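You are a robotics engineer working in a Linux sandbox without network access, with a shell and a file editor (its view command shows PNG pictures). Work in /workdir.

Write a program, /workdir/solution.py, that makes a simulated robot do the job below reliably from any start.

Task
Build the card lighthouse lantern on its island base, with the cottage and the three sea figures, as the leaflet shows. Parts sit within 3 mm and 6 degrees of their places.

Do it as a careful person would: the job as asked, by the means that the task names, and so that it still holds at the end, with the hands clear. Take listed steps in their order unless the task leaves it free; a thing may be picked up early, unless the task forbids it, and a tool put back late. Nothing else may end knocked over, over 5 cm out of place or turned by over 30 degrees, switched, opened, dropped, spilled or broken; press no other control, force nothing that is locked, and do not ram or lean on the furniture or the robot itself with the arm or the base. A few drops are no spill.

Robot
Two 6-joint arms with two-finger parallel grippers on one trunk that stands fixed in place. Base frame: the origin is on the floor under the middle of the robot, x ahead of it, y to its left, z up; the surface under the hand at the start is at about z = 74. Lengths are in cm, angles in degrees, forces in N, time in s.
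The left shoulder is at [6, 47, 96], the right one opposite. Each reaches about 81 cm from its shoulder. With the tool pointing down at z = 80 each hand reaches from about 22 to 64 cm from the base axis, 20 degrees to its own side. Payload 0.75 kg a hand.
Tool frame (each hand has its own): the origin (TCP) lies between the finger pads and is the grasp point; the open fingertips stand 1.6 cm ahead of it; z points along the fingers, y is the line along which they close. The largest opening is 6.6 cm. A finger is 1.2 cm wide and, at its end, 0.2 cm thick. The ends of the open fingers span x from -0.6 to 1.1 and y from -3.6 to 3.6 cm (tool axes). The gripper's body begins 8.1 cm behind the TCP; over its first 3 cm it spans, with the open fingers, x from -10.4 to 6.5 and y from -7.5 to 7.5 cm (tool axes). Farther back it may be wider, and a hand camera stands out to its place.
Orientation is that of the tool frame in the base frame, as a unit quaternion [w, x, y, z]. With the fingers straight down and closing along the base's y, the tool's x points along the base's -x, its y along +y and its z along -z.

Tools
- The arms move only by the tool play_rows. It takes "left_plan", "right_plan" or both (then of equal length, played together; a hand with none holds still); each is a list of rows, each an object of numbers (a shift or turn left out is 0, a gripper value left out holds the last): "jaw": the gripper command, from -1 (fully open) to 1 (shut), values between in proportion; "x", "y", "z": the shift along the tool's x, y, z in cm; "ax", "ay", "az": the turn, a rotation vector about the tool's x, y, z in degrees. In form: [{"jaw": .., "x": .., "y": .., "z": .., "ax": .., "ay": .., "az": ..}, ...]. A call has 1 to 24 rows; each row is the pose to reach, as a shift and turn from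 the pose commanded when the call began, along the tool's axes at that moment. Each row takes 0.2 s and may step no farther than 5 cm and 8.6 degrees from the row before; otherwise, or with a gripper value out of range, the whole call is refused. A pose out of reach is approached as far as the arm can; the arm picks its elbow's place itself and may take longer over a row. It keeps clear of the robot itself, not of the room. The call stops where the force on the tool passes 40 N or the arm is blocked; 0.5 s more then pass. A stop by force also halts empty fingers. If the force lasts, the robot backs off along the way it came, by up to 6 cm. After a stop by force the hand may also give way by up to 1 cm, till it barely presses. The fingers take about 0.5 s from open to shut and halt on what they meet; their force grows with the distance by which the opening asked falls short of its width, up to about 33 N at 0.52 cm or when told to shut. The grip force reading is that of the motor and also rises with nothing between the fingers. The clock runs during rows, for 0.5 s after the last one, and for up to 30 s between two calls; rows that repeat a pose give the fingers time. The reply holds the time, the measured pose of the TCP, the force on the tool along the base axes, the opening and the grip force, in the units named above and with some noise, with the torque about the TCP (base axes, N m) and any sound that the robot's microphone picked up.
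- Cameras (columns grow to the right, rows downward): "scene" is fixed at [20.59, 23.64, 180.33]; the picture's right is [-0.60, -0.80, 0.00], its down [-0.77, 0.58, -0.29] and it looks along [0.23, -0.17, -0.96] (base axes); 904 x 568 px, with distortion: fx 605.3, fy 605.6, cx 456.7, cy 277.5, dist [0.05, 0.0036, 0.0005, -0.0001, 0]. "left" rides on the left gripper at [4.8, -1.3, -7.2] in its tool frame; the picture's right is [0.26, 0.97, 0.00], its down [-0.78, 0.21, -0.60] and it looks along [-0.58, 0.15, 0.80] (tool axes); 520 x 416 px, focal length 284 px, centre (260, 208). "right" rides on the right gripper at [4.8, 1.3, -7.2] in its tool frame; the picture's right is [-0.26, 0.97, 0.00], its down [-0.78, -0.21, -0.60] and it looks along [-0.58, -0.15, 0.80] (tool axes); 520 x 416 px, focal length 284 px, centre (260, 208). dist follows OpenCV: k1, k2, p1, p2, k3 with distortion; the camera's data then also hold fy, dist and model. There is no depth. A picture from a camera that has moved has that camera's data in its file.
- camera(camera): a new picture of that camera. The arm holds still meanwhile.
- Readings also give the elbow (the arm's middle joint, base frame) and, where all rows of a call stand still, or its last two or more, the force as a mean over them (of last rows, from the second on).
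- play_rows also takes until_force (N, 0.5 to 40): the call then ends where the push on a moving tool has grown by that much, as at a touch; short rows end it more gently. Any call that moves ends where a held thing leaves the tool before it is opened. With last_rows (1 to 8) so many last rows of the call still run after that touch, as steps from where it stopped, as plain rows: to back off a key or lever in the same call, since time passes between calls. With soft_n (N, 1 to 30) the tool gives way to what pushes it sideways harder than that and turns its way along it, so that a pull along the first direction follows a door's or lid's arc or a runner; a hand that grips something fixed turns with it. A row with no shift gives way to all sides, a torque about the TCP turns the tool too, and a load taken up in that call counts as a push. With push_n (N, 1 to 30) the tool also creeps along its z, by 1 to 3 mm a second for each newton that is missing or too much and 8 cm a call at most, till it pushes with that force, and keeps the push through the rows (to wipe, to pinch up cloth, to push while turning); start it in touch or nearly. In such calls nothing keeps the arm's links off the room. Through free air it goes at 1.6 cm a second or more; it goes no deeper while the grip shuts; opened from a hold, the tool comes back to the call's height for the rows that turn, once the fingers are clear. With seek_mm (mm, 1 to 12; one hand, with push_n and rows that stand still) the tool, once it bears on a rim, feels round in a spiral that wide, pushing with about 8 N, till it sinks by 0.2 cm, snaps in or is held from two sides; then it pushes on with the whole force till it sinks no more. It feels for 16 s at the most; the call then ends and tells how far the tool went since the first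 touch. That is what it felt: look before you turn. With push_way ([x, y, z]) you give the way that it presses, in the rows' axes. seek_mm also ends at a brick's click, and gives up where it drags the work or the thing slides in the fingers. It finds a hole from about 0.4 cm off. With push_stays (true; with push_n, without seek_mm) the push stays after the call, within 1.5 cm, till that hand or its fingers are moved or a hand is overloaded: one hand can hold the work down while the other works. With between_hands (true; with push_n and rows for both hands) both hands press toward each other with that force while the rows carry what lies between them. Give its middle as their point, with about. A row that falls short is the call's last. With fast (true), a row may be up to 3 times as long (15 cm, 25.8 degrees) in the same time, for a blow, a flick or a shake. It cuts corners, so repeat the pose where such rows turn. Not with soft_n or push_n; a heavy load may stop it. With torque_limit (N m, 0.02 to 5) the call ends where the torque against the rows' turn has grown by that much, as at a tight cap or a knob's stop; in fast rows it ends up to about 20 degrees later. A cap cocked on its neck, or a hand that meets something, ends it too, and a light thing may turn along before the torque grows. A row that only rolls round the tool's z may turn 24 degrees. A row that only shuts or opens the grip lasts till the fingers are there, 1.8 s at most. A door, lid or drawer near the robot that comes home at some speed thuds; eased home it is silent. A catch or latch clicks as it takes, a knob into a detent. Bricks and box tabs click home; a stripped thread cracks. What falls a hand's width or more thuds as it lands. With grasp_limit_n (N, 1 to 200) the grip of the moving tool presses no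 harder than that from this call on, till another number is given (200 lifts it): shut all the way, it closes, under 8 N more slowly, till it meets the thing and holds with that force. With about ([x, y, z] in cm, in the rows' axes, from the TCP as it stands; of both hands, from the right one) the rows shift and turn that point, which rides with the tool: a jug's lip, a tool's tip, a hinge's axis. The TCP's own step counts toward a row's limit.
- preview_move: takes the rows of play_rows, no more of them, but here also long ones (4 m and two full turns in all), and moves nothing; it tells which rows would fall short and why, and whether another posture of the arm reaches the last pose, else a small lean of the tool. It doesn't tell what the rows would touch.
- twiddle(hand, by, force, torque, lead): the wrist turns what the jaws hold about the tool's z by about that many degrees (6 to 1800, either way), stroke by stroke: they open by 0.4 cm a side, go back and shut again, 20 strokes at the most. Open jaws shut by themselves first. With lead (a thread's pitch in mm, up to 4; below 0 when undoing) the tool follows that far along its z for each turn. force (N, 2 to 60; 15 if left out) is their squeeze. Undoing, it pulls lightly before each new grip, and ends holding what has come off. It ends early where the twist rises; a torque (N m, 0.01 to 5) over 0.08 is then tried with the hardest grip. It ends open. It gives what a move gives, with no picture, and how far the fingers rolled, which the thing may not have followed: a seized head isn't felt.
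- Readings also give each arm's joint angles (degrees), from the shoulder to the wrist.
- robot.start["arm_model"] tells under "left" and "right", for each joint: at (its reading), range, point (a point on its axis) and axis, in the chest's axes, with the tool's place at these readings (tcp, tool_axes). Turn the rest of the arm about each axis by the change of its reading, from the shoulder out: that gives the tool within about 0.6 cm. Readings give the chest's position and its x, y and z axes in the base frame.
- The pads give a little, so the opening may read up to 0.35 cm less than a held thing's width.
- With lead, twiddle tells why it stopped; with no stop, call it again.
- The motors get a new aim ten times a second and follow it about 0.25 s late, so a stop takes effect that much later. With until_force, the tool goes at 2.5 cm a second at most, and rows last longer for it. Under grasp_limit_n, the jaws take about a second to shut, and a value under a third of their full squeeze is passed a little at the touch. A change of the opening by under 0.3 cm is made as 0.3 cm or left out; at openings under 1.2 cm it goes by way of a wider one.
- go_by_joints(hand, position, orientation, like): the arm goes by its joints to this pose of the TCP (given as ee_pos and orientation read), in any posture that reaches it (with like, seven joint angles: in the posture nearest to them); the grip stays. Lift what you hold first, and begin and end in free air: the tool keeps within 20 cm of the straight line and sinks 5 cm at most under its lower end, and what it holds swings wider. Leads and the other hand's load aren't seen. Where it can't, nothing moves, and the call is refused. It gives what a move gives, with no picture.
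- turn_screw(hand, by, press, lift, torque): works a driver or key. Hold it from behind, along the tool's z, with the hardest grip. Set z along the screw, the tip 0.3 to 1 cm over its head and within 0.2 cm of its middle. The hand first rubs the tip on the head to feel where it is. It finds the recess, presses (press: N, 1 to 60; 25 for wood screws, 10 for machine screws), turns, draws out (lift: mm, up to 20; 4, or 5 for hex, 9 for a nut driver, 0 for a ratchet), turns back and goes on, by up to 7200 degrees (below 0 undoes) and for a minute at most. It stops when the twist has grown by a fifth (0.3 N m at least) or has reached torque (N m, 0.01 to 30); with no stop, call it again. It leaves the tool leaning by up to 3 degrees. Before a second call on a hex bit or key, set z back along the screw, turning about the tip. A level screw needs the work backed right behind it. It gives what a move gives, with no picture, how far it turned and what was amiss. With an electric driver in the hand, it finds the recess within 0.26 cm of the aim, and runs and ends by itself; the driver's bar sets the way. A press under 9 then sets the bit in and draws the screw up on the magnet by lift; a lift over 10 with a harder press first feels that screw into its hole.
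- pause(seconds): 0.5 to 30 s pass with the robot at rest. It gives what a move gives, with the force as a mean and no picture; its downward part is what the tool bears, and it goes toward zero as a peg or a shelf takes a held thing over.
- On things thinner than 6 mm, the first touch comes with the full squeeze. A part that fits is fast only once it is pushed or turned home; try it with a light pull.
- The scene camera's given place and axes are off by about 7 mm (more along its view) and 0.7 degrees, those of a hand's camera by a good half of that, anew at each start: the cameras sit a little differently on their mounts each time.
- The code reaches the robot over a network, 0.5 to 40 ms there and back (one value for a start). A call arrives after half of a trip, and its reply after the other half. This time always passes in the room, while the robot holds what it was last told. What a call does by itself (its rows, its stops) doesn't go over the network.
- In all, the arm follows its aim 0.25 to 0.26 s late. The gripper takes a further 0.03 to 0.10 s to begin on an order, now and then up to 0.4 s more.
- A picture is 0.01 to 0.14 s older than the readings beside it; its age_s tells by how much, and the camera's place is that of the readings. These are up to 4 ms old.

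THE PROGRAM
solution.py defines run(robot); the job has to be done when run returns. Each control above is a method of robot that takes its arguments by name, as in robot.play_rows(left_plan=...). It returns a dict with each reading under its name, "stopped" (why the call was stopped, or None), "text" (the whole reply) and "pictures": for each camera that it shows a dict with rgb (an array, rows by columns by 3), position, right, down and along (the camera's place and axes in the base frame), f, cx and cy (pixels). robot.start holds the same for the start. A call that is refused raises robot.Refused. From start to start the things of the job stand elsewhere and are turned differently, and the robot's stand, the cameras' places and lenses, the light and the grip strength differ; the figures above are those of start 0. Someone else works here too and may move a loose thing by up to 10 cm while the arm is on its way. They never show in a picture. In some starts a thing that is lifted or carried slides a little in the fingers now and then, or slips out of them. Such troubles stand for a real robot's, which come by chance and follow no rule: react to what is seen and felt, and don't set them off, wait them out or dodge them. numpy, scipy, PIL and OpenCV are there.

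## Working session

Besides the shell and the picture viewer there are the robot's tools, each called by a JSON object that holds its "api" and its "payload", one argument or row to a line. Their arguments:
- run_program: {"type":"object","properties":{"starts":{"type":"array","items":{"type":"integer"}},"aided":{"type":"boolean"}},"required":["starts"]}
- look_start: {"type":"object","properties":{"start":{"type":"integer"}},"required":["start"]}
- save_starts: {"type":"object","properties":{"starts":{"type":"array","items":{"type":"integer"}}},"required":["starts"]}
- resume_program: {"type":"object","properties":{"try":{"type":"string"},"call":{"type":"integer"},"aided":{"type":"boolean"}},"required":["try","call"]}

Start 0 reads:
t: 0.0
left_ee_pos: [33.29, 12.11, 103.42]
left_orientation: [-0.004, 0.001, 1.0, 0.005]
left_ft_force: [-0.5, 0.4, 0.2]
left_torque: [0.0, 0.04, 0.0]
left_opening: 6.59
left_gripper_force: 0.0
left_joint angles: [52.0, 17.3, 0.0, 71.7, 0.0, 91.8, 51.9]
left_elbow: [14.99, 35.5, 122.88]
right_ee_pos: [33.17, -12.43, 103.7]
right_orientation: [-0.003, 0.0, 1.0, -0.005]
right_ft_force: [-0.3, 0.3, -0.4]
right_torque: [-0.01, 0.05, 0.01]
right_opening: 6.59
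right_gripper_force: 0.1
right_joint angles: [51.9, 16.5, 0.0, 72.3, 0.0, 91.9, 51.8]
right_elbow: [14.78, -35.79, 123.12]
chest position: [0.0, 0.0, 96.0]
chest axes: [[1.0, 0.0, 0.0], [0.0, 1.0, 0.0], [0.0, 0.0, 1.0]]
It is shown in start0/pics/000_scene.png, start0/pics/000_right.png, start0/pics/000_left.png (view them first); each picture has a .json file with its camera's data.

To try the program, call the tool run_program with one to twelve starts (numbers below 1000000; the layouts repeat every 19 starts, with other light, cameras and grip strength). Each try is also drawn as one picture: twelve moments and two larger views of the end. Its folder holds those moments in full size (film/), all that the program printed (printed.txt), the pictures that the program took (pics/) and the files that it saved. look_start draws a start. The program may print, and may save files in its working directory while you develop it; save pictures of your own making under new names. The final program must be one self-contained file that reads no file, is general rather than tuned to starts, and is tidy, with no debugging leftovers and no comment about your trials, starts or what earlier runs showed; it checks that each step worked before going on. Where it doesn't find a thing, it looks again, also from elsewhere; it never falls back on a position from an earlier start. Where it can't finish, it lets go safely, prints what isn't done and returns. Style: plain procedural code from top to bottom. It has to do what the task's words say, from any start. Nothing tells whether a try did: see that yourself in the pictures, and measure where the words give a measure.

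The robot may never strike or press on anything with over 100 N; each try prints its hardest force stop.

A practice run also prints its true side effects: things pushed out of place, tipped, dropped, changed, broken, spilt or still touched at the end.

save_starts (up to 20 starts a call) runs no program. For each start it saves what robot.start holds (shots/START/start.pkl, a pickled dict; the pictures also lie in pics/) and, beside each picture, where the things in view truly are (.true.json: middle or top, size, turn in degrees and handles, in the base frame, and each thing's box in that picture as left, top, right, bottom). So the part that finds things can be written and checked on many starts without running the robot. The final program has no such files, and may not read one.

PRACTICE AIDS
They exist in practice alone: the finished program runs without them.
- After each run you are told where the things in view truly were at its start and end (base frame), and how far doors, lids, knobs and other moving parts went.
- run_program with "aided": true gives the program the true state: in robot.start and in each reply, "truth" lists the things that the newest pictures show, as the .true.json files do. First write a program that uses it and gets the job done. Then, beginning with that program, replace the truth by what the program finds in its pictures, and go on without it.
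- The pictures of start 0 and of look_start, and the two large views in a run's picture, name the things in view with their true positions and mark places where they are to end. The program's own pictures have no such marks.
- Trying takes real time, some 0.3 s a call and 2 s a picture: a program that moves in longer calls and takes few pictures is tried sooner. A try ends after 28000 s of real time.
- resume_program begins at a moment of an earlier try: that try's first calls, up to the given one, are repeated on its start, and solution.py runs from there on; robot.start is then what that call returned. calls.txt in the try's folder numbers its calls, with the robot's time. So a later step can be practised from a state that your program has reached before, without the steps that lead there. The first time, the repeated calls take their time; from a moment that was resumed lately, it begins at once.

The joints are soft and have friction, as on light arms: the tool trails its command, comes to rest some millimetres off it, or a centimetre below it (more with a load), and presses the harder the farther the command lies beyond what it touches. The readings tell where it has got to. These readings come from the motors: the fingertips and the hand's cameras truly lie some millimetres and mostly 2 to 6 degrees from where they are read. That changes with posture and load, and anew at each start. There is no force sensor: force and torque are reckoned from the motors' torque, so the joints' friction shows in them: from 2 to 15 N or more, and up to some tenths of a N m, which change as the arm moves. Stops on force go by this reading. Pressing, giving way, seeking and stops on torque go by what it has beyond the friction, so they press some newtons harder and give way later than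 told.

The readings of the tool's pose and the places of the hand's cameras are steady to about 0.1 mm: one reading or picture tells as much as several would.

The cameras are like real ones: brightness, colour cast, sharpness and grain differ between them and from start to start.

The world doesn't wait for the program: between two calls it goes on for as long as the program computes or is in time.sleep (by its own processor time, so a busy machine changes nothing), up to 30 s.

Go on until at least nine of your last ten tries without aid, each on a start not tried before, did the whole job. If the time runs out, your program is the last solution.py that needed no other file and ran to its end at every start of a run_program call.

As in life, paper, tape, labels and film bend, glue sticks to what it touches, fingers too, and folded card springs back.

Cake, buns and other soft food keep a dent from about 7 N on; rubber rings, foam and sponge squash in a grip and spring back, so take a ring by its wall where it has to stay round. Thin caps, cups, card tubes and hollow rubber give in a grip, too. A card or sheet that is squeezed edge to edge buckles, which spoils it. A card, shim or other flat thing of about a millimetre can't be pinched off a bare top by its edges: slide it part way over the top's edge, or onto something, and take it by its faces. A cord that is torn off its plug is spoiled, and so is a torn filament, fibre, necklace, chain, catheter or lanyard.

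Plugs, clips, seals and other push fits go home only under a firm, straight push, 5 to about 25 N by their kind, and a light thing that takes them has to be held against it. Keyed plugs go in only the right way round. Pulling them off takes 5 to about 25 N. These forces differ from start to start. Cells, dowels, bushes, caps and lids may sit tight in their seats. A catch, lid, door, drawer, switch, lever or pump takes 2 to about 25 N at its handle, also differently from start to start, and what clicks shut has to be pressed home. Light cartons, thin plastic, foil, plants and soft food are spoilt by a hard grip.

```bash
cd /workdir && ls -laR . | head -50 && cat start0/pics/*.json
```

```text
.:
total 16
drwxr-xr-x  4 agent agent 4096 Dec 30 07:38 .
drwxr-xr-x 22 root  root  4096 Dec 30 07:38 ..
drwxr-xr-x  2 agent agent 4096 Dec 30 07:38 pics
drwxr-xr-x  3 agent agent 4096 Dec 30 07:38 start0

./pics:
total 8
drwxr-xr-x 2 agent agent 4096 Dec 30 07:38 .
drwxr-xr-x 4 agent agent 4096 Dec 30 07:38 ..

./start0:
total 12
drwxr-xr-x 3 agent agent 4096 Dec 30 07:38 .
drwxr-xr-x 4 agent agent 4096 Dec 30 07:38 ..
drwxr-xr-x 2 agent agent 4096 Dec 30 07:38 pics

./start0/pics:
total 1376
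drwxr-xr-x 2 agent agent   4096 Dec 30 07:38 .
drwxr-xr-x 3 agent agent   4096 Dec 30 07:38 ..
-rw-r--r-- 1 agent agent    195 Jan  1  1970 000_left.json
-rw-r--r-- 1 agent agent 332809 Jan  1  1970 000_left.png
-rw-r--r-- 1 agent agent    198 Jan  1  1970 000_right.json
-rw-r--r-- 1 agent agent 351654 Jan  1  1970 000_right.png
-rw-r--r-- 1 agent agent    272 Jan  1  1970 000_scene.json
-rw-r--r-- 1 agent agent 696508 Jan  1  1970 000_scene.png
{"position": [28.53, 10.65, 110.83], "right": [-0.254, 0.9671, 0.0131], "down": [0.7809, 0.1971, 0.5929], "along": [0.5708, 0.1608, -0.8052], "f": 283.9, "cx": 260.0, "cy": 208.0, "age_s": 0.071}{"position": [28.44, -11.06, 110.84], "right": [0.2568, 0.9664, -0.0125], "down": [0.7801, -0.1996, 0.593], "along": [0.5706, -0.1619, -0.8051], "f": 283.9, "cx": 260.0, "cy": 208.0, "age_s": 0.079}{"position": [20.59, 23.64, 180.33], "right": [-0.6009, -0.7994, 0.0], "down": [-0.7658, 0.5757, -0.2865], "along": [0.229, -0.1722, -0.9581], "f": 605.3, "cx": 456.7, "cy": 277.5, "fy": 605.6, "dist": [0.05, 0.0036, 0.0005, -0.0001, 0], "model": "radial", "age_s": 0.075}
```

View /workdir/start0/pics/000_scene.png

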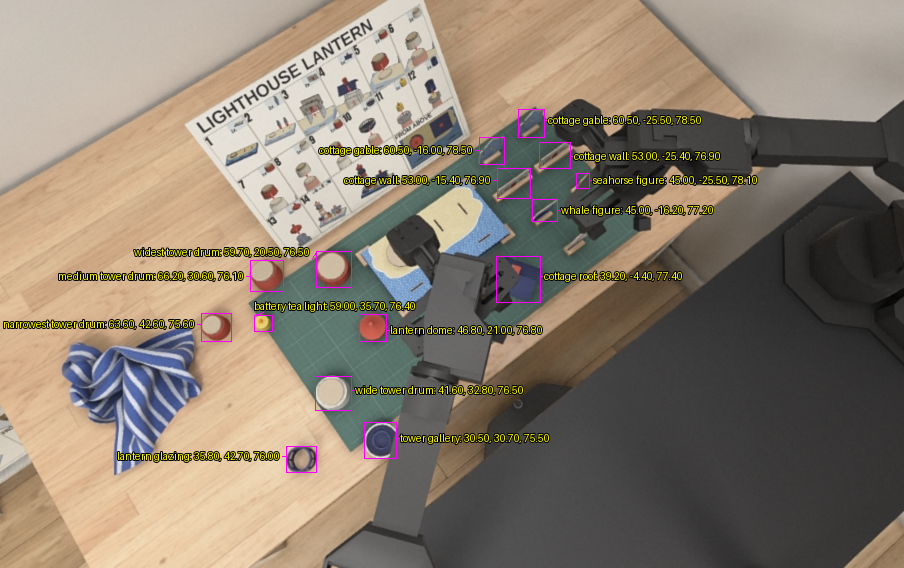

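View /workdir/start0/pics/000_right.png

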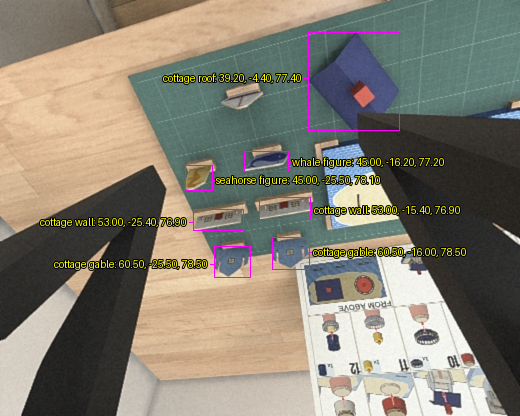

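View /workdir/start0/pics/000_left.png

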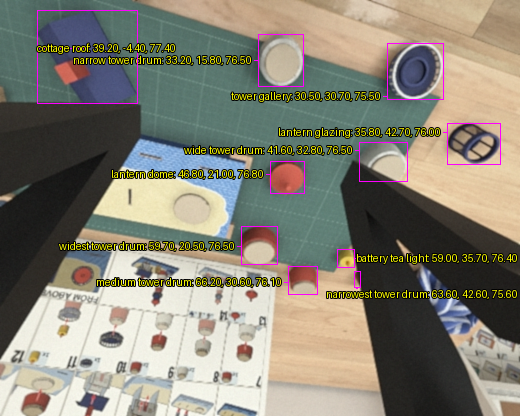

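{"api": "save_starts", "payload": {
  "starts": [0,1,2,3,4,5,6,7,8,9,10,11,12,13,14,15,16,17,18]
}}

```text
shots/0: start.pkl, pics/000_scene.true.json, pics/000_right.true.json, pics/000_left.true.json
shots/1: start.pkl, pics/000_scene.true.json, pics/000_right.true.json, pics/000_left.true.json
shots/2: start.pkl, pics/000_scene.true.json, pics/000_right.true.json, pics/000_left.true.json
shots/3: start.pkl, pics/000_scene.true.json, pics/000_right.true.json, pics/000_left.true.json
shots/4: start.pkl, pics/000_scene.true.json, pics/000_right.true.json, pics/000_left.true.json
shots/5: start.pkl, pics/000_scene.true.json, pics/000_right.true.json, pics/000_left.true.json
shots/6: start.pkl, pics/000_scene.true.json, pics/000_right.true.json, pics/000_left.true.json
shots/7: start.pkl, pics/000_scene.true.json, pics/000_right.true.json, pics/000_left.true.json
shots/8: start.pkl, pics/000_scene.true.json, pics/000_right.true.json, pics/000_left.true.json
shots/9: start.pkl, pics/000_scene.true.json, pics/000_right.true.json, pics/000_left.true.json
shots/10: start.pkl, pics/000_scene.true.json, pics/000_right.true.json, pics/000_left.true.json
shots/11: start.pkl, pics/000_scene.true.json, pics/000_right.true.json, pics/000_left.true.json
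shots/12: start.pkl, pics/000_scene.true.json, pics/000_right.true.json, pics/000_left.true.json
shots/13: start.pkl, pics/000_scene.true.json, pics/000_right.true.json, pics/000_left.true.json
shots/14: start.pkl, pics/000_scene.true.json, pics/000_right.true.json, pics/000_left.true.json
shots/15: start.pkl, pics/000_scene.true.json, pics/000_right.true.json, pics/000_left.true.json
shots/16: start.pkl, pics/000_scene.true.json, pics/000_right.true.json, pics/000_left.true.json
shots/17: start.pkl, pics/000_scene.true.json, pics/000_right.true.json, pics/000_left.true.json
shots/18: start.pkl, pics/000_scene.true.json, pics/000_right.true.json, pics/000_left.true.json
```

```bash
cd /workdir && nproc && free -g && python3 -c "
import numpy, scipy, cv2, PIL, sys
print(sys.version, numpy.__version__, scipy.__version__, cv2.__version__, PIL.__version__)"; pip list 2>/dev/null
```

```text
2
               total        used        free      shared  buff/cache   available
Mem:               3           0           3           0           0           3
Swap:              0           0           0
3.13.15 (main, Aug  5 2026, 12:25:43) [GCC 15.3.0] 2.3.5 1.16.1 4.12.0 12.3.0
```

```bash
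cd /workdir && ls shots/0 shots/0/pics && cat shots/0/pics/000_scene.true.json; echo; cat shots/0/pics/000_right.true.json; echo; cat shots/0/pics/000_left.true.json; python3 -c "
import pickle
d=pickle.load(open('shots/0/start.pkl','rb'))
for k,v in d.items():
    if k=='pictures':
        for c,p in v.items(): print(c,{a:(b if a!='rgb' else b.shape) for a,b in p.items()})
    else: print(k,repr(v))
"
```

```text
shots/0:
pics
start.pkl

shots/0/pics:
000_left.json
000_left.png
000_left.true.json
000_right.json
000_right.png
000_right.true.json
000_scene.json
000_scene.png
000_scene.true.json
{"time_s": 0.0, "things": [{"name": "widest tower drum", "centre": [59.7, 20.5, 76.5], "size": [6.0, 6.0, 3.2], "yaw": 91.0, "tilt": 0, "foot_top_z": [74.9, 78.1], "box": [316, 251, 351, 287]}, {"name": "wide tower drum", "centre": [41.6, 32.8, 76.5], "size": [5.6, 5.6, 3.2], "yaw": -122.0, "tilt": 0, "foot_top_z": [74.9, 78.1], "box": [315, 376, 351, 410]}, {"name": "medium tower drum", "centre": [66.2, 30.6, 76.1], "size": [5.2, 5.2, 3.2], "yaw": 91.0, "tilt": 11, "foot_top_z": [74.0, 78.2], "box": [250, 260, 283, 291]}, {"name": "narrow tower drum", "centre": [33.2, 15.8, 76.5], "size": [4.8, 4.8, 3.2], "yaw": 128.0, "tilt": 0, "foot_top_z": [74.9, 78.1]}, {"name": "narrowest tower drum", "centre": [63.6, 42.6, 75.6], "size": [4.4, 4.4, 3.2], "yaw": 69.0, "tilt": 0, "foot_top_z": [74.0, 77.2], "box": [201, 313, 231, 341]}, {"name": "tower gallery", "centre": [30.5, 30.7, 75.5], "size": [5.6, 5.6, 2.0], "yaw": 175.0, "tilt": 15, "foot_top_z": [73.8, 77.3], "box": [364, 422, 396, 458]}, {"name": "battery tea light", "centre": [59.0, 35.7, 76.4], "size": [2.4, 2.4, 3.1], "yaw": -156.0, "tilt": 0, "foot_top_z": [74.9, 78.0], "box": [254, 315, 272, 331]}, {"name": "lantern glazing",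 "centre": [35.8, 42.7, 76.0], "size": [4.0, 4.0, 4.0], "yaw": -170.0, "tilt": 0, "foot_top_z": [74.0, 78.0], "box": [286, 446, 316, 472]}, {"name": "lantern dome", "centre": [46.8, 21.0, 76.8], "size": [4.6, 4.6, 3.8], "yaw": -16.0, "tilt": 0, "foot_top_z": [74.9, 78.7], "box": [359, 314, 386, 341]}, {"name": "cottage gable", "centre": [60.5, -16.0, 78.5], "size": [5.6, 7.2, 0.2], "yaw": -90.0, "tilt": 90, "foot_top_z": [74.9, 82.1], "box": [479, 137, 504, 164]}, {"name": "cottage gable", "centre": [60.5, -25.5, 78.5], "size": [5.6, 7.2, 0.2], "yaw": -90.0, "tilt": 90, "foot_top_z": [74.9, 82.1], "box": [518, 109, 544, 137]}, {"name": "cottage wall", "centre": [53.0, -15.4, 76.9], "size": [7.2, 4.0, 0.2], "yaw": -90.0, "tilt": 90, "foot_top_z": [74.9, 78.9], "box": [497, 168, 530, 198]}, {"name": "cottage wall", "centre": [53.0, -25.4, 76.9], "size": [7.2, 4.0, 0.2], "yaw": -90.0, "tilt": 90, "foot_top_z": [74.9, 78.9], "box": [539, 142, 570, 168]}, {"name": "cottage roof", "centre": [39.2, -4.4, 77.4], "size": [8.4, 6.6, 5.0], "yaw": 32.0, "tilt": 0, "foot_top_z": [74.9, 79.9], "box": [496, 256, 540, 302]}, {"name": "whale figure", "centre": [45.0, -16.2, 77.2], "size": [5.6, 4.6, 0.2], "yaw": -90.0, "tilt": 90, "foot_top_z": [74.9, 79.5], "box": [532, 199, 557, 221]}, {"name": "seahorse figure", "centre": [45.0, -25.5, 78.1], "size": [3.2, 6.4, 0.2], "yaw": -90.0, "tilt": 90, "foot_top_z": [74.9, 81.3], "box": [576, 173, 589, 188]}]}
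{"time_s": 0.0, "things": [{"name": "widest tower drum", "centre": [59.7, 20.5, 76.5], "size": [6.0, 6.0, 3.2], "yaw": 91.0, "tilt": 0, "foot_top_z": [74.9, 78.1]}, {"name": "wide tower drum", "centre": [41.6, 32.8, 76.5], "size": [5.6, 5.6, 3.2], "yaw": -122.0, "tilt": 0, "foot_top_z": [74.9, 78.1]}, {"name": "medium tower drum", "centre": [66.2, 30.6, 76.1], "size": [5.2, 5.2, 3.2], "yaw": 91.0, "tilt": 11, "foot_top_z": [74.0, 78.2]}, {"name": "narrow tower drum", "centre": [33.2, 15.8, 76.5], "size": [4.8, 4.8, 3.2], "yaw": 128.0, "tilt": 0, "foot_top_z": [74.9, 78.1]}, {"name": "narrowest tower drum", "centre": [63.6, 42.6, 75.6], "size": [4.4, 4.4, 3.2], "yaw": 69.0, "tilt": 0, "foot_top_z": [74.0, 77.2]}, {"name": "tower gallery", "centre": [30.5, 30.7, 75.5], "size": [5.6, 5.6, 2.0], "yaw": 175.0, "tilt": 15, "foot_top_z": [73.8, 77.3]}, {"name": "battery tea light", "centre": [59.0, 35.7, 76.4], "size": [2.4, 2.4, 3.1], "yaw": -156.0, "tilt": 0, "foot_top_z": [74.9, 78.0]}, {"name": "lantern glazing", "centre": [35.8, 42.7, 76.0], "size": [4.0, 4.0, 4.0], "yaw": -170.0, "tilt": 0, "foot_top_z": [74.0, 78.0]}, {"name": "lantern dome", "centre": [46.8, 21.0, 76.8], "size": [4.6, 4.6, 3.8], "yaw": -16.0, "tilt": 0, "foot_top_z": [74.9, 78.7]}, {"name": "cottage gable", "centre": [60.5, -16.0, 78.5], "size": [5.6, 7.2, 0.2], "yaw": -90.0, "tilt": 90, "foot_top_z": [74.9, 82.1], "box": [272, 237, 309, 269]}, {"name": "cottage gable", "centre": [60.5, -25.5, 78.5], "size": [5.6, 7.2, 0.2], "yaw": -90.0, "tilt": 90, "foot_top_z": [74.9, 82.1], "box": [214, 246, 250, 277]}, {"name": "cottage wall", "centre": [53.0, -15.4, 76.9], "size": [7.2, 4.0, 0.2], "yaw": -90.0, "tilt": 90, "foot_top_z": [74.9, 78.9], "box": [259, 197, 310, 219]}, {"name": "cottage wall", "centre":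 [53.0, -25.4, 76.9], "size": [7.2, 4.0, 0.2], "yaw": -90.0, "tilt": 90, "foot_top_z": [74.9, 78.9], "box": [193, 209, 243, 230]}, {"name": "cottage roof", "centre": [39.2, -4.4, 77.4], "size": [8.4, 6.6, 5.0], "yaw": 32.0, "tilt": 0, "foot_top_z": [74.9, 79.9], "box": [308, 32, 399, 130]}, {"name": "whale figure", "centre": [45.0, -16.2, 77.2], "size": [5.6, 4.6, 0.2], "yaw": -90.0, "tilt": 90, "foot_top_z": [74.9, 79.5], "box": [244, 151, 288, 171]}, {"name": "seahorse figure", "centre": [45.0, -25.5, 78.1], "size": [3.2, 6.4, 0.2], "yaw": -90.0, "tilt": 90, "foot_top_z": [74.9, 81.3], "box": [185, 165, 212, 190]}]}
{"time_s": 0.0, "things": [{"name": "widest tower drum", "centre": [59.7, 20.5, 76.5], "size": [6.0, 6.0, 3.2], "yaw": 91.0, "tilt": 0, "foot_top_z": [74.9, 78.1], "box": [241, 226, 277, 264]}, {"name": "wide tower drum", "centre": [41.6, 32.8, 76.5], "size": [5.6, 5.6, 3.2], "yaw": -122.0, "tilt": 0, "foot_top_z": [74.9, 78.1], "box": [359, 142, 407, 181]}, {"name": "medium tower drum", "centre": [66.2, 30.6, 76.1], "size": [5.2, 5.2, 3.2], "yaw": 91.0, "tilt": 11, "foot_top_z": [74.0, 78.2], "box": [288, 266, 317, 294]}, {"name": "narrow tower drum", "centre": [33.2, 15.8, 76.5], "size": [4.8, 4.8, 3.2], "yaw": 128.0, "tilt": 0, "foot_top_z": [74.9, 78.1], "box": [258, 34, 303, 86]}, {"name": "narrowest tower drum", "centre": [63.6, 42.6, 75.6], "size": [4.4, 4.4, 3.2], "yaw": 69.0, "tilt": 0, "foot_top_z": [74.0, 77.2], "box": [354, 271, 360, 287]}, {"name": "tower gallery", "centre": [30.5, 30.7, 75.5], "size": [5.6, 5.6, 2.0], "yaw": 175.0, "tilt": 15, "foot_top_z": [73.8, 77.3], "box": [387, 43, 443, 99]}, {"name": "battery tea light", "centre": [59.0, 35.7, 76.4], "size": [2.4, 2.4, 3.1], "yaw": -156.0, "tilt": 0, "foot_top_z": [74.9, 78.0], "box": [337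, 249, 354, 267]}, {"name": "lantern glazing", "centre": [35.8, 42.7, 76.0], "size": [4.0, 4.0, 4.0], "yaw": -170.0, "tilt": 0, "foot_top_z": [74.0, 78.0], "box": [447, 123, 500, 164]}, {"name": "lantern dome", "centre": [46.8, 21.0, 76.8], "size": [4.6, 4.6, 3.8], "yaw": -16.0, "tilt": 0, "foot_top_z": [74.9, 78.7], "box": [270, 161, 304, 193]}, {"name": "cottage gable", "centre": [60.5, -16.0, 78.5], "size": [5.6, 7.2, 0.2], "yaw": -90.0, "tilt": 90, "foot_top_z": [74.9, 82.1]}, {"name": "cottage gable", "centre": [60.5, -25.5, 78.5], "size": [5.6, 7.2, 0.2], "yaw": -90.0, "tilt": 90, "foot_top_z": [74.9, 82.1]}, {"name": "cottage wall", "centre": [53.0, -15.4, 76.9], "size": [7.2, 4.0, 0.2], "yaw": -90.0, "tilt": 90, "foot_top_z": [74.9, 78.9]}, {"name": "cottage wall", "centre": [53.0, -25.4, 76.9], "size": [7.2, 4.0, 0.2], "yaw": -90.0, "tilt": 90, "foot_top_z": [74.9, 78.9]}, {"name": "cottage roof", "centre": [39.2, -4.4, 77.4], "size": [8.4, 6.6, 5.0], "yaw": 32.0, "tilt": 0, "foot_top_z": [74.9, 79.9], "box": [37, 10, 137, 103]}, {"name": "whale figure", "centre": [45.0, -16.2, 77.2], "size": [5.6, 4.6, 0.2], "yaw": -90.0, "tilt": 90, "foot_top_z": [74.9, 79.5]}, {"name": "seahorse figure", "centre": [45.0, -25.5, 78.1], "size": [3.2, 6.4, 0.2], "yaw": -90.0, "tilt": 90, "foot_top_z": [74.9, 81.3]}]}stopped None
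text 't: 0.0\nleft_ee_pos: [33.29, 12.11, 103.42]\nleft_orientation: [-0.004, 0.001, 1.0, 0.005]\nleft_ft_force: [-0.5, 0.4, 0.2]\nleft_torque: [0.0, 0.04, 0.0]\nleft_opening: 6.59\nleft_gripper_force: 0.0\nleft_joint angles: [52.0, 17.3, 0.0, 71.7, 0.0, 91.8, 51.9]\nleft_elbow: [14.99, 35.5, 122.88]\nright_ee_pos: [33.17, -12.43, 103.7]\nright_orientation: [-0.003, 0.0, 1.0, -0.005]\nright_ft_force: [-0.3, 0.3, -0.4]\nright_torque: [-0.01, 0.05, 0.01]\nright_opening: 6.59\nright_gripper_force: 0.1\nright_joint angles: [51.9, 16.5, 0.0, 72.3, 0.0, 91.9, 51.8]\nright_elbow: [14.78, -35.79, 123.12]\nchest position: [0.0, 0.0, 96.0]\nchest axes: [[1.0, 0.0, 0.0], [0.0, 1.0, 0.0], [0.0, 0.0, 1.0]]'
t 0.0
left_ee_pos [33.29, 12.11, 103.42]
left_orientation [-0.004, 0.001, 1.0, 0.005]
left_ft_force [-0.5, 0.4, 0.2]
left_torque [0.0, 0.04, 0.0]
left_opening 6.59
left_gripper_force 0.0
left_joint angles [52.0, 17.3, 0.0, 71.7, 0.0, 91.8, 51.9]
left_elbow [14.99, 35.5, 122.88]
right_ee_pos [33.17, -12.43, 103.7]
right_orientation [-0.003, 0.0, 1.0, -0.005]
right_ft_force [-0.3, 0.3, -0.4]
right_torque [-0.01, 0.05, 0.01]
right_opening 6.59
right_gripper_force 0.1
right_joint angles [51.9, 16.5, 0.0, 72.3, 0.0, 91.9, 51.8]
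right_elbow [14.78, -35.79, 123.12]
chest position [0.0, 0.0, 96.0]
chest axes [[1.0, 0.0, 0.0], [0.0, 1.0, 0.0], [0.0, 0.0, 1.0]]
scene {'position': array([ 20.59,  23.64, 180.33]), 'right': array([-0.6009, -0.7994,  0.    ]), 'down': array([-0.7658,  0.5757, -0.2865]), 'along': array([ 0.229 , -0.1722, -0.9581]), 'f': 605.3, 'cx': 456.7, 'cy': 277.5, 'fy': 605.6, 'dist': array([ 0.05  ,  0.0036,  0.0005, -0.0001,  0.    ]), 'model': 'radial', 'age_s': 0.075, 'rgb': (568, 904, 3)}
right {'position': array([ 28.44, -11.06, 110.84]), 'right': array([ 0.2568,  0.9664, -0.0125]), 'down': array([ 0.7801, -0.1996,  0.593 ]), 'along': array([ 0.5706, -0.1619, -0.8051]), 'f': 283.9, 'cx': 260.0, 'cy': 208.0, 'age_s': 0.079, 'rgb': (416, 520, 3)}
left {'position': array([ 28.53,  10.65, 110.83]), 'right': array([-0.254 ,  0.9671,  0.0131]), 'down': array([0.7809, 0.1971, 0.5929]), 'along': array([ 0.5708,  0.1608, -0.8052]), 'f': 283.9, 'cx': 260.0, 'cy': 208.0, 'age_s': 0.071, 'rgb': (416, 520, 3)}
arm_model {'left': {'at': [52.0, 17.25, 0.0, 71.74, -0.01, 91.83, 51.88], 'range': [[-175.0, 175.0], [-104.0, 70.0], [0.0, 0.0], [2.0, 178.0], [-175.0, 175.0], [-105.0, 126.0], [-175.0, 175.0]], 'point': [[6.0, 47.0, -4.8], [6.0, 47.0, 0.0], [6.0, 47.0, 0.0], [14.98, 35.51, 26.88], [27.29, 19.75, 27.24], [33.45, 11.87, 27.42], [33.36, 11.99, 16.94]], 'axis': [[0.0, 0.0, -1.0], [0.788, 0.6157, 0.0], [0.0, 0.0, 0.0], [0.788, 0.6157, 0.0], [-0.6156, 0.7879, -0.0177], [0.788, 0.6157, 0.0002], [0.0086, -0.0113, 0.9999]], 'slides': [False, False, False, False, False, False, False], 'tcp': [33.28, 12.1, 7.44], 'tool_axes': [[-1.0, 0.0013, 0.0079], [0.0013, 0.9999, 0.0113], [-0.0078, 0.0113, -0.9999]]}, 'right': {'at': [51.85, 16.52, 0.0, 72.33, -0.02, 91.93, 51.8], 'range': [[-175.0, 175.0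], [-104.0, 70.0], [0.0, 0.0], [2.0, 178.0], [-175.0, 175.0], [-105.0, 126.0], [-175.0, 175.0]], 'point': [[6.0, -47.0, -4.81], [6.0, -47.0, 0.0], [6.0, -47.0, 0.0], [14.8, -35.8, 27.07], [27.15, -20.07, 27.47], [33.32, -12.21, 27.67], [33.24, -12.33, 17.2]], 'axis': [[0.0, 0.0, 1.0], [-0.7864, 0.6177, 0.0], [0.0, 0.0, 0.0], [-0.7864, 0.6177, 0.0], [0.6176, 0.7863, 0.02], [-0.7864, 0.6177, -0.0003], [-0.0081, -0.0109, -0.9999]], 'slides': [False, False, False, False, False, False, False], 'tcp': [33.17, -12.43, 7.7], 'tool_axes': [[-1.0, 0.0, 0.0073], [-0.0001, 0.9999, -0.0109], [-0.0073, -0.0109, -0.9999]]}}
```

```bash
cd /workdir && mkdir -p tmp && cat > tmp/mont.py <<'E'
import sys, numpy as np, cv2
def mont(files,cols,out,scale=1.0):
    ims=[cv2.imread(f) for f in files]
    ims=[cv2.resize(i,None,fx=scale,fy=scale,interpolation=cv2.INTER_AREA if scale<1 else cv2.INTER_CUBIC) for i in ims]
    h=max(i.shape[0] for i in ims); w=max(i.shape[1] for i in ims)
    rows=(len(ims)+cols-1)//cols
    M=np.zeros((rows*h,cols*w,3),np.uint8)
    for k,i in enumerate(ims):
        M[(k//cols)*h:(k//cols)*h+i.shape[0],(k%cols)*w:(k%cols)*w+i.shape[1]]=i
    cv2.imwrite(out,M)
if __name__=='__main__':
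    mont(sys.argv[4:],int(sys.argv[2]),sys.argv[1],float(sys.argv[3]))
E
python3 tmp/mont.py tmp/m1.png 2 1.0 shots/{1,2,3,4}/pics/000_scene.png
python3 - <<'E'
import cv2
im=cv2.imread('/workdir/shots/0/pics/000_scene.png')
cv2.imwrite('/workdir/tmp/leaf.png',cv2.resize(im[0:270,170:490],None,fx=4,fy=4,interpolation=cv2.INTER_CUBIC))
E
python3 - <<'E'
import json
for s in range(19):
    d=json.load(open(f'/workdir/shots/{s}/pics/000_scene.true.json'))
    print(s, ' | '.join(f"{t['name'].split()[0][:7]+t['name'].split()[-1][:3]} {t['centre'][0]:.0f},{t['centre'][1]:.0f},{t['foot_top_z'][0]:.1f} y{t['yaw']:.0f}"+(f" T{t['tilt']}" if t['tilt'] not in (0,90) else '') for t in d['things']))
E
```

```text
0 widestdru 60,20,74.9 y91 | widedru 42,33,74.9 y-122 | mediumdru 66,31,74.0 y91 T11 | narrowdru 33,16,74.9 y128 | narrowedru 64,43,74.0 y69 | towergal 30,31,73.8 y175 T15 | batterylig 59,36,74.9 y-156 | lanterngla 36,43,74.0 y-170 | lanterndom 47,21,74.9 y-16 | cottagegab 60,-16,74.9 y-90 | cottagegab 60,-26,74.9 y-90 | cottagewal 53,-15,74.9 y-90 | cottagewal 53,-25,74.9 y-90 | cottageroo 39,-4,74.9 y32 | whalefig 45,-16,74.9 y-90 | seahorsfig 45,-26,74.9 y-90
1 widestdru 65,27,74.0 y-93 T15 | widedru 36,36,74.0 y-45 | mediumdru 64,40,74.0 y-3 | narrowdru 46,17,74.9 y94 | narrowedru 52,18,74.9 y-90 | towergal 39,25,74.9 y18 | batterylig 60,16,74.9 y-135 | lanterngla 52,37,74.0 y145 | lanterndom 30,9,73.9 y-12 T5 | cottagegab 60,-21,74.9 y-90 | cottagegab 60,-30,74.9 y-90 | cottagewal 53,-20,74.9 y-90 | cottagewal 53,-30,74.9 y-90 | cottageroo 35,-9,74.9 y98 | whalefig 45,-21,74.9 y-90 | seahorsfig 45,-30,74.9 y-90
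2 widestdru 60,18,74.9 y-90 | widedru 46,27,74.9 y7 | mediumdru 37,12,74.9 y-110 | narrowdru 51,40,74.0 y-175 | narrowedru 75,27,74.0 y-124 | towergal 37,30,74.9 y81 | batterylig 54,17,74.9 y-60 | lanterngla 61,38,74.0 y-156 | lanterndom 34,20,74.9 y3 | cottagegab 60,-21,74.9 y-90 | cottagegab 60,-30,74.9 y-90 | cottagewal 53,-20,74.9 y-90 | cottagewal 53,-30,74.9 y-90 | cottageroo 32,-1,74.9 y164 | whalefig 45,-21,74.9 y-90 | seahorsfig 45,-30,74.9 y-90
3 widestdru 60,15,74.9 y-71 | widedru 39,6,74.9 y-9 | mediumdru 58,28,74.9 y10 | narrowdru 70,35,74.0 y1 | narrowedru 44,19,74.9 y-151 | towergal 35,27,74.9 y89 | batterylig 30,-12,73.9 y15 T25 | lanterngla 74,26,74.0 y-162 | lanterndom 45,32,73.3 y151 T24 | cottagegab 60,-21,74.9 y-90 | cottagegab 60,-30,74.9 y-90 | cottagewal 53,-20,74.9 y-90 | cottagewal 53,-30,74.9 y-90 | cottageroo 38,-4,74.9 y-90 | whalefig 45,-21,74.9 y-90 | seahorsfig 45,-30,74.9 y-90
4 widestdru 54,11,74.9 y20 | widedru 53,34,74.0 y-81 | mediumdru 65,18,74.0 y-178 | narrowdru 41,36,74.0 y-144 | narrowedru 34,0,74.9 y82 | towergal 28,16,74.9 y95 | batterylig 37,29,74.0 y70 | lanterngla 53,21,74.9 y-84 | lanterndom 44,11,74.9 y-115 | cottagegab 56,-26,74.9 y-90 | cottagegab 56,-36,74.9 y-90 | cottagewal 48,-25,74.9 y-90 | cottagewal 48,-35,74.9 y-90 | cottageroo 32,-15,74.9 y-3 | whalefig 40,-26,74.9 y-90 | seahorsfig 40,-36,74.9 y-90
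5 widestdru 48,33,73.8 y-108 T11 | widedru 40,15,74.9 y115 | mediumdru 62,31,74.9 y-175 | narrowdru 30,12,73.9 y-101 T15 | narrowedru 52,14,74.9 y-132 | towergal 32,25,74.9 y-87 | batterylig 34,39,74.0 y33 | lanterngla 73,29,74.0 y-64 | lanterndom 40,5,74.9 y0 | cottagegab 60,-21,74.9 y-90 | cottagegab 60,-30,74.9 y-90 | cottagewal 53,-20,74.9 y-90 | cottagewal 53,-30,74.9 y-90 | cottageroo 34,-4,74.9 y46 | whalefig 45,-21,74.9 y-90 | seahorsfig 45,-30,74.9 y-90
6 widestdru 55,13,74.9 y-90 | widedru 68,17,74.0 y117 | mediumdru 28,16,74.9 y5 | narrowdru 49,32,74.0 y105 | narrowedru 29,3,74.9 y-46 | towergal 36,33,74.0 y-147 | batterylig 48,26,74.9 y27 | lanterngla 37,20,74.9 y-40 | lanterndom 29,-7,74.9 y144 | cottagegab 56,-26,74.9 y-90 | cottagegab 56,-36,74.9 y-90 | cottagewal 48,-25,74.9 y-90 | cottagewal 48,-35,74.9 y-90 | cottageroo 30,-18,74.6 y90 T2 | whalefig 40,-26,74.9 y-90 | seahorsfig 40,-36,74.9 y-90
7 widestdru 57,22,74.9 y64 | widedru 44,27,74.9 y-90 | mediumdru 73,26,74.0 y7 | narrowdru 42,17,74.9 y-62 | narrowedru 39,37,74.0 y-7 | towergal 34,26,74.9 y75 | batterylig 48,34,74.0 y76 | lanterngla 56,42,74.0 y-143 | lanterndom 31,11,73.1 y72 T36 | cottagegab 60,-21,74.9 y-90 | cottagegab 60,-30,74.9 y-90 | cottagewal 53,-20,74.9 y-90 | cottagewal 53,-30,74.9 y-90 | cottageroo 36,-3,74.9 y61 | whalefig 45,-21,74.9 y-90 | seahorsfig 45,-30,74.9 y-90
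8 widestdru 60,23,74.9 y-90 | widedru 52,25,74.9 y-92 | mediumdru 48,44,74.0 y140 | narrowdru 41,1,74.9 y159 | narrowedru 44,22,74.9 y-62 | towergal 34,43,74.0 y-162 | batterylig 29,-10,74.0 y75 | lanterngla 52,36,74.9 y11 | lanterndom 57,43,74.0 y-146 | cottagegab 60,-16,74.9 y-90 | cottagegab 60,-26,74.9 y-90 | cottagewal 53,-15,74.9 y-90 | cottagewal 53,-25,74.9 y-90 | cottageroo 31,13,74.0 y98 T8 | whalefig 45,-16,74.9 y-90 | seahorsfig 45,-26,74.9 y-90
9 widestdru 60,28,74.9 y-145 | widedru 38,36,74.0 y-21 | mediumdru 71,28,74.0 y71 | narrowdru 34,12,74.9 y-54 | narrowedru 36,3,74.9 y-159 | towergal 32,26,73.5 y-17 T24 | batterylig 63,-8,74.9 y-10 | lanterngla 59,41,74.0 y-16 | lanterndom 49,36,74.0 y1 | cottagegab 60,-21,74.9 y-90 | cottagegab 60,-30,74.9 y-90 | cottagewal 53,-20,74.9 y-90 | cottagewal 53,-30,74.9 y-90 | cottageroo 34,-9,74.9 y43 | whalefig 45,-21,74.9 y-90 | seahorsfig 45,-30,74.9 y-90
10 widestdru 48,39,74.0 y-106 | widedru 42,28,74.9 y-166 | mediumdru 64,38,74.0 y1 | narrowdru 55,27,74.9 y174 | narrowedru 76,25,74.0 y-20 | towergal 32,30,73.5 y-68 T19 | batterylig 30,9,74.0 y81 | lanterngla 58,15,74.9 y-110 | lanterndom 39,9,74.9 y115 | cottagegab 60,-21,74.9 y-90 | cottagegab 60,-30,74.9 y-90 | cottagewal 53,-20,74.9 y-90 | cottagewal 53,-30,74.9 y-90 | cottageroo 35,-1,74.9 y-141 | whalefig 45,-21,74.9 y-90 | seahorsfig 45,-30,74.9 y-90
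11 widestdru 49,26,74.9 y-29 | widedru 31,31,74.9 y-104 | mediumdru 60,33,73.7 y-116 T19 | narrowdru 32,22,74.9 y-90 | narrowedru 29,11,74.9 y-77 | towergal 31,41,74.0 y-49 | batterylig 57,10,74.9 y-26 | lanterngla 50,38,73.8 y-124 T16 | lanterndom 40,42,74.0 y48 | cottagegab 56,-16,74.9 y-90 | cottagegab 56,-26,74.9 y-90 | cottagewal 48,-15,74.9 y-90 | cottagewal 48,-25,74.9 y-90 | cottageroo 30,-9,74.9 y14 | whalefig 40,-16,74.9 y-90 | seahorsfig 40,-26,74.9 y-90
12 widestdru 46,18,74.9 y-76 | widedru 33,8,74.9 y-169 | mediumdru 48,7,74.9 y39 | narrowdru 43,33,74.0 y78 | narrowedru 34,28,74.0 y-61 | towergal 55,27,74.0 y-59 | batterylig 63,-24,74.9 y55 | lanterngla 67,18,74.0 y90 | lanterndom 31,-4,73.3 y62 T26 | cottagegab 60,-31,74.9 y-90 | cottagegab 60,-40,74.9 y-90 | cottagewal 53,-30,74.9 y-90 | cottagewal 53,-40,74.9 y-90 | cottageroo 41,-14,74.9 y-90 | whalefig 45,-31,74.9 y-90 | seahorsfig 45,-40,74.9 y-90
13 widestdru 60,18,74.9 y-90 | widedru 47,36,74.0 y60 | mediumdru 51,16,74.9 y19 | narrowdru 31,13,73.8 y-108 T18 | narrowedru 65,37,74.0 y144 | towergal 32,29,73.8 y-90 T23 | batterylig 67,26,73.5 y-83 | lanterngla 40,27,74.9 y29 | lanterndom 52,24,74.9 y-117 | cottagegab 60,-21,74.9 y-90 | cottagegab 60,-30,74.9 y-90 | cottagewal 53,-20,74.9 y-90 | cottagewal 53,-30,74.9 y-90 | cottageroo 38,3,74.9 y-23 | whalefig 45,-21,74.9 y-90 | seahorsfig 45,-30,74.9 y-90
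14 widestdru 60,16,74.9 y164 | widedru 54,40,74.0 y10 | mediumdru 42,37,74.0 y4 | narrowdru 40,7,74.9 y151 | narrowedru 72,30,74.0 y115 | towergal 32,37,74.0 y-112 | batterylig 53,16,74.9 y-40 | lanterngla 53,25,74.9 y101 | lanterndom 43,20,74.9 y-100 | cottagegab 60,-21,74.9 y-90 | cottagegab 60,-30,74.9 y-90 | cottagewal 53,-20,74.9 y-90 | cottagewal 53,-30,74.9 y-90 | cottageroo 36,-10,74.9 y-120 | whalefig 45,-21,74.9 y-90 | seahorsfig 45,-30,74.9 y-90
15 widestdru 60,18,74.9 y-90 | widedru 57,38,74.0 y-95 | mediumdru 52,29,74.9 y24 | narrowdru 33,17,74.9 y57 | narrowedru 52,18,74.9 y-90 | towergal 39,25,74.9 y-69 | batterylig 30,-15,74.0 y91 | lanterngla 49,38,74.0 y127 | lanterndom 44,18,74.9 y-90 | cottagegab 60,-21,74.9 y-90 | cottagegab 60,-30,74.9 y-90 | cottagewal 53,-20,74.9 y-90 | cottagewal 53,-30,74.9 y-90 | cottageroo 36,0,74.9 y-126 | whalefig 45,-21,74.9 y-90 | seahorsfig 45,-30,74.9 y-90
16 widestdru 42,39,74.0 y-94 | widedru 69,34,74.0 y56 | mediumdru 61,18,74.9 y-35 | narrowdru 41,18,74.9 y-176 | narrowedru 52,18,74.9 y-90 | towergal 35,28,74.9 y-170 | batterylig 35,16,74.9 y-84 | lanterngla 46,25,74.9 y-117 | lanterndom 31,10,73.5 y102 T24 | cottagegab 60,-21,74.9 y-90 | cottagegab 60,-30,74.9 y-90 | cottagewal 53,-20,74.9 y-90 | cottagewal 53,-30,74.9 y-90 | cottageroo 37,-0,74.9 y83 | whalefig 45,-21,74.9 y-90 | seahorsfig 45,-30,74.9 y-90
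17 widestdru 60,18,74.9 y-90 | widedru 32,10,74.9 y85 | mediumdru 44,18,74.9 y-69 | narrowdru 36,18,74.9 y-90 | narrowedru 61,30,74.9 y46 | towergal 36,31,73.4 y70 T24 | batterylig 34,-15,74.9 y53 | lanterngla 40,39,74.0 y86 | lanterndom 51,33,73.9 y-87 T5 | cottagegab 60,-21,74.9 y-90 | cottagegab 60,-30,74.9 y-90 | cottagewal 53,-20,74.9 y-90 | cottagewal 53,-30,74.9 y-90 | cottageroo 33,-3,74.0 y-90 T8 | whalefig 45,-21,74.9 y-90 | seahorsfig 45,-30,74.9 y-90
18 widestdru 55,18,74.9 y-90 | widedru 31,38,74.0 y-42 | mediumdru 60,34,74.0 y27 | narrowdru 28,22,74.9 y140 | narrowedru 40,27,74.9 y-47 | towergal 51,40,74.0 y163 | batterylig 54,27,74.9 y114 | lanterngla 47,27,74.9 y-90 | lanterndom 31,-0,74.9 y128 | cottagegab 56,-21,74.9 y-90 | cottagegab 56,-30,74.9 y-90 | cottagewal 48,-20,74.9 y-90 | cottagewal 48,-30,74.9 y-90 | cottageroo 33,-12,74.9 y-55 | whalefig 40,-21,74.9 y-90 | seahorsfig 40,-30,74.9 y-90
```

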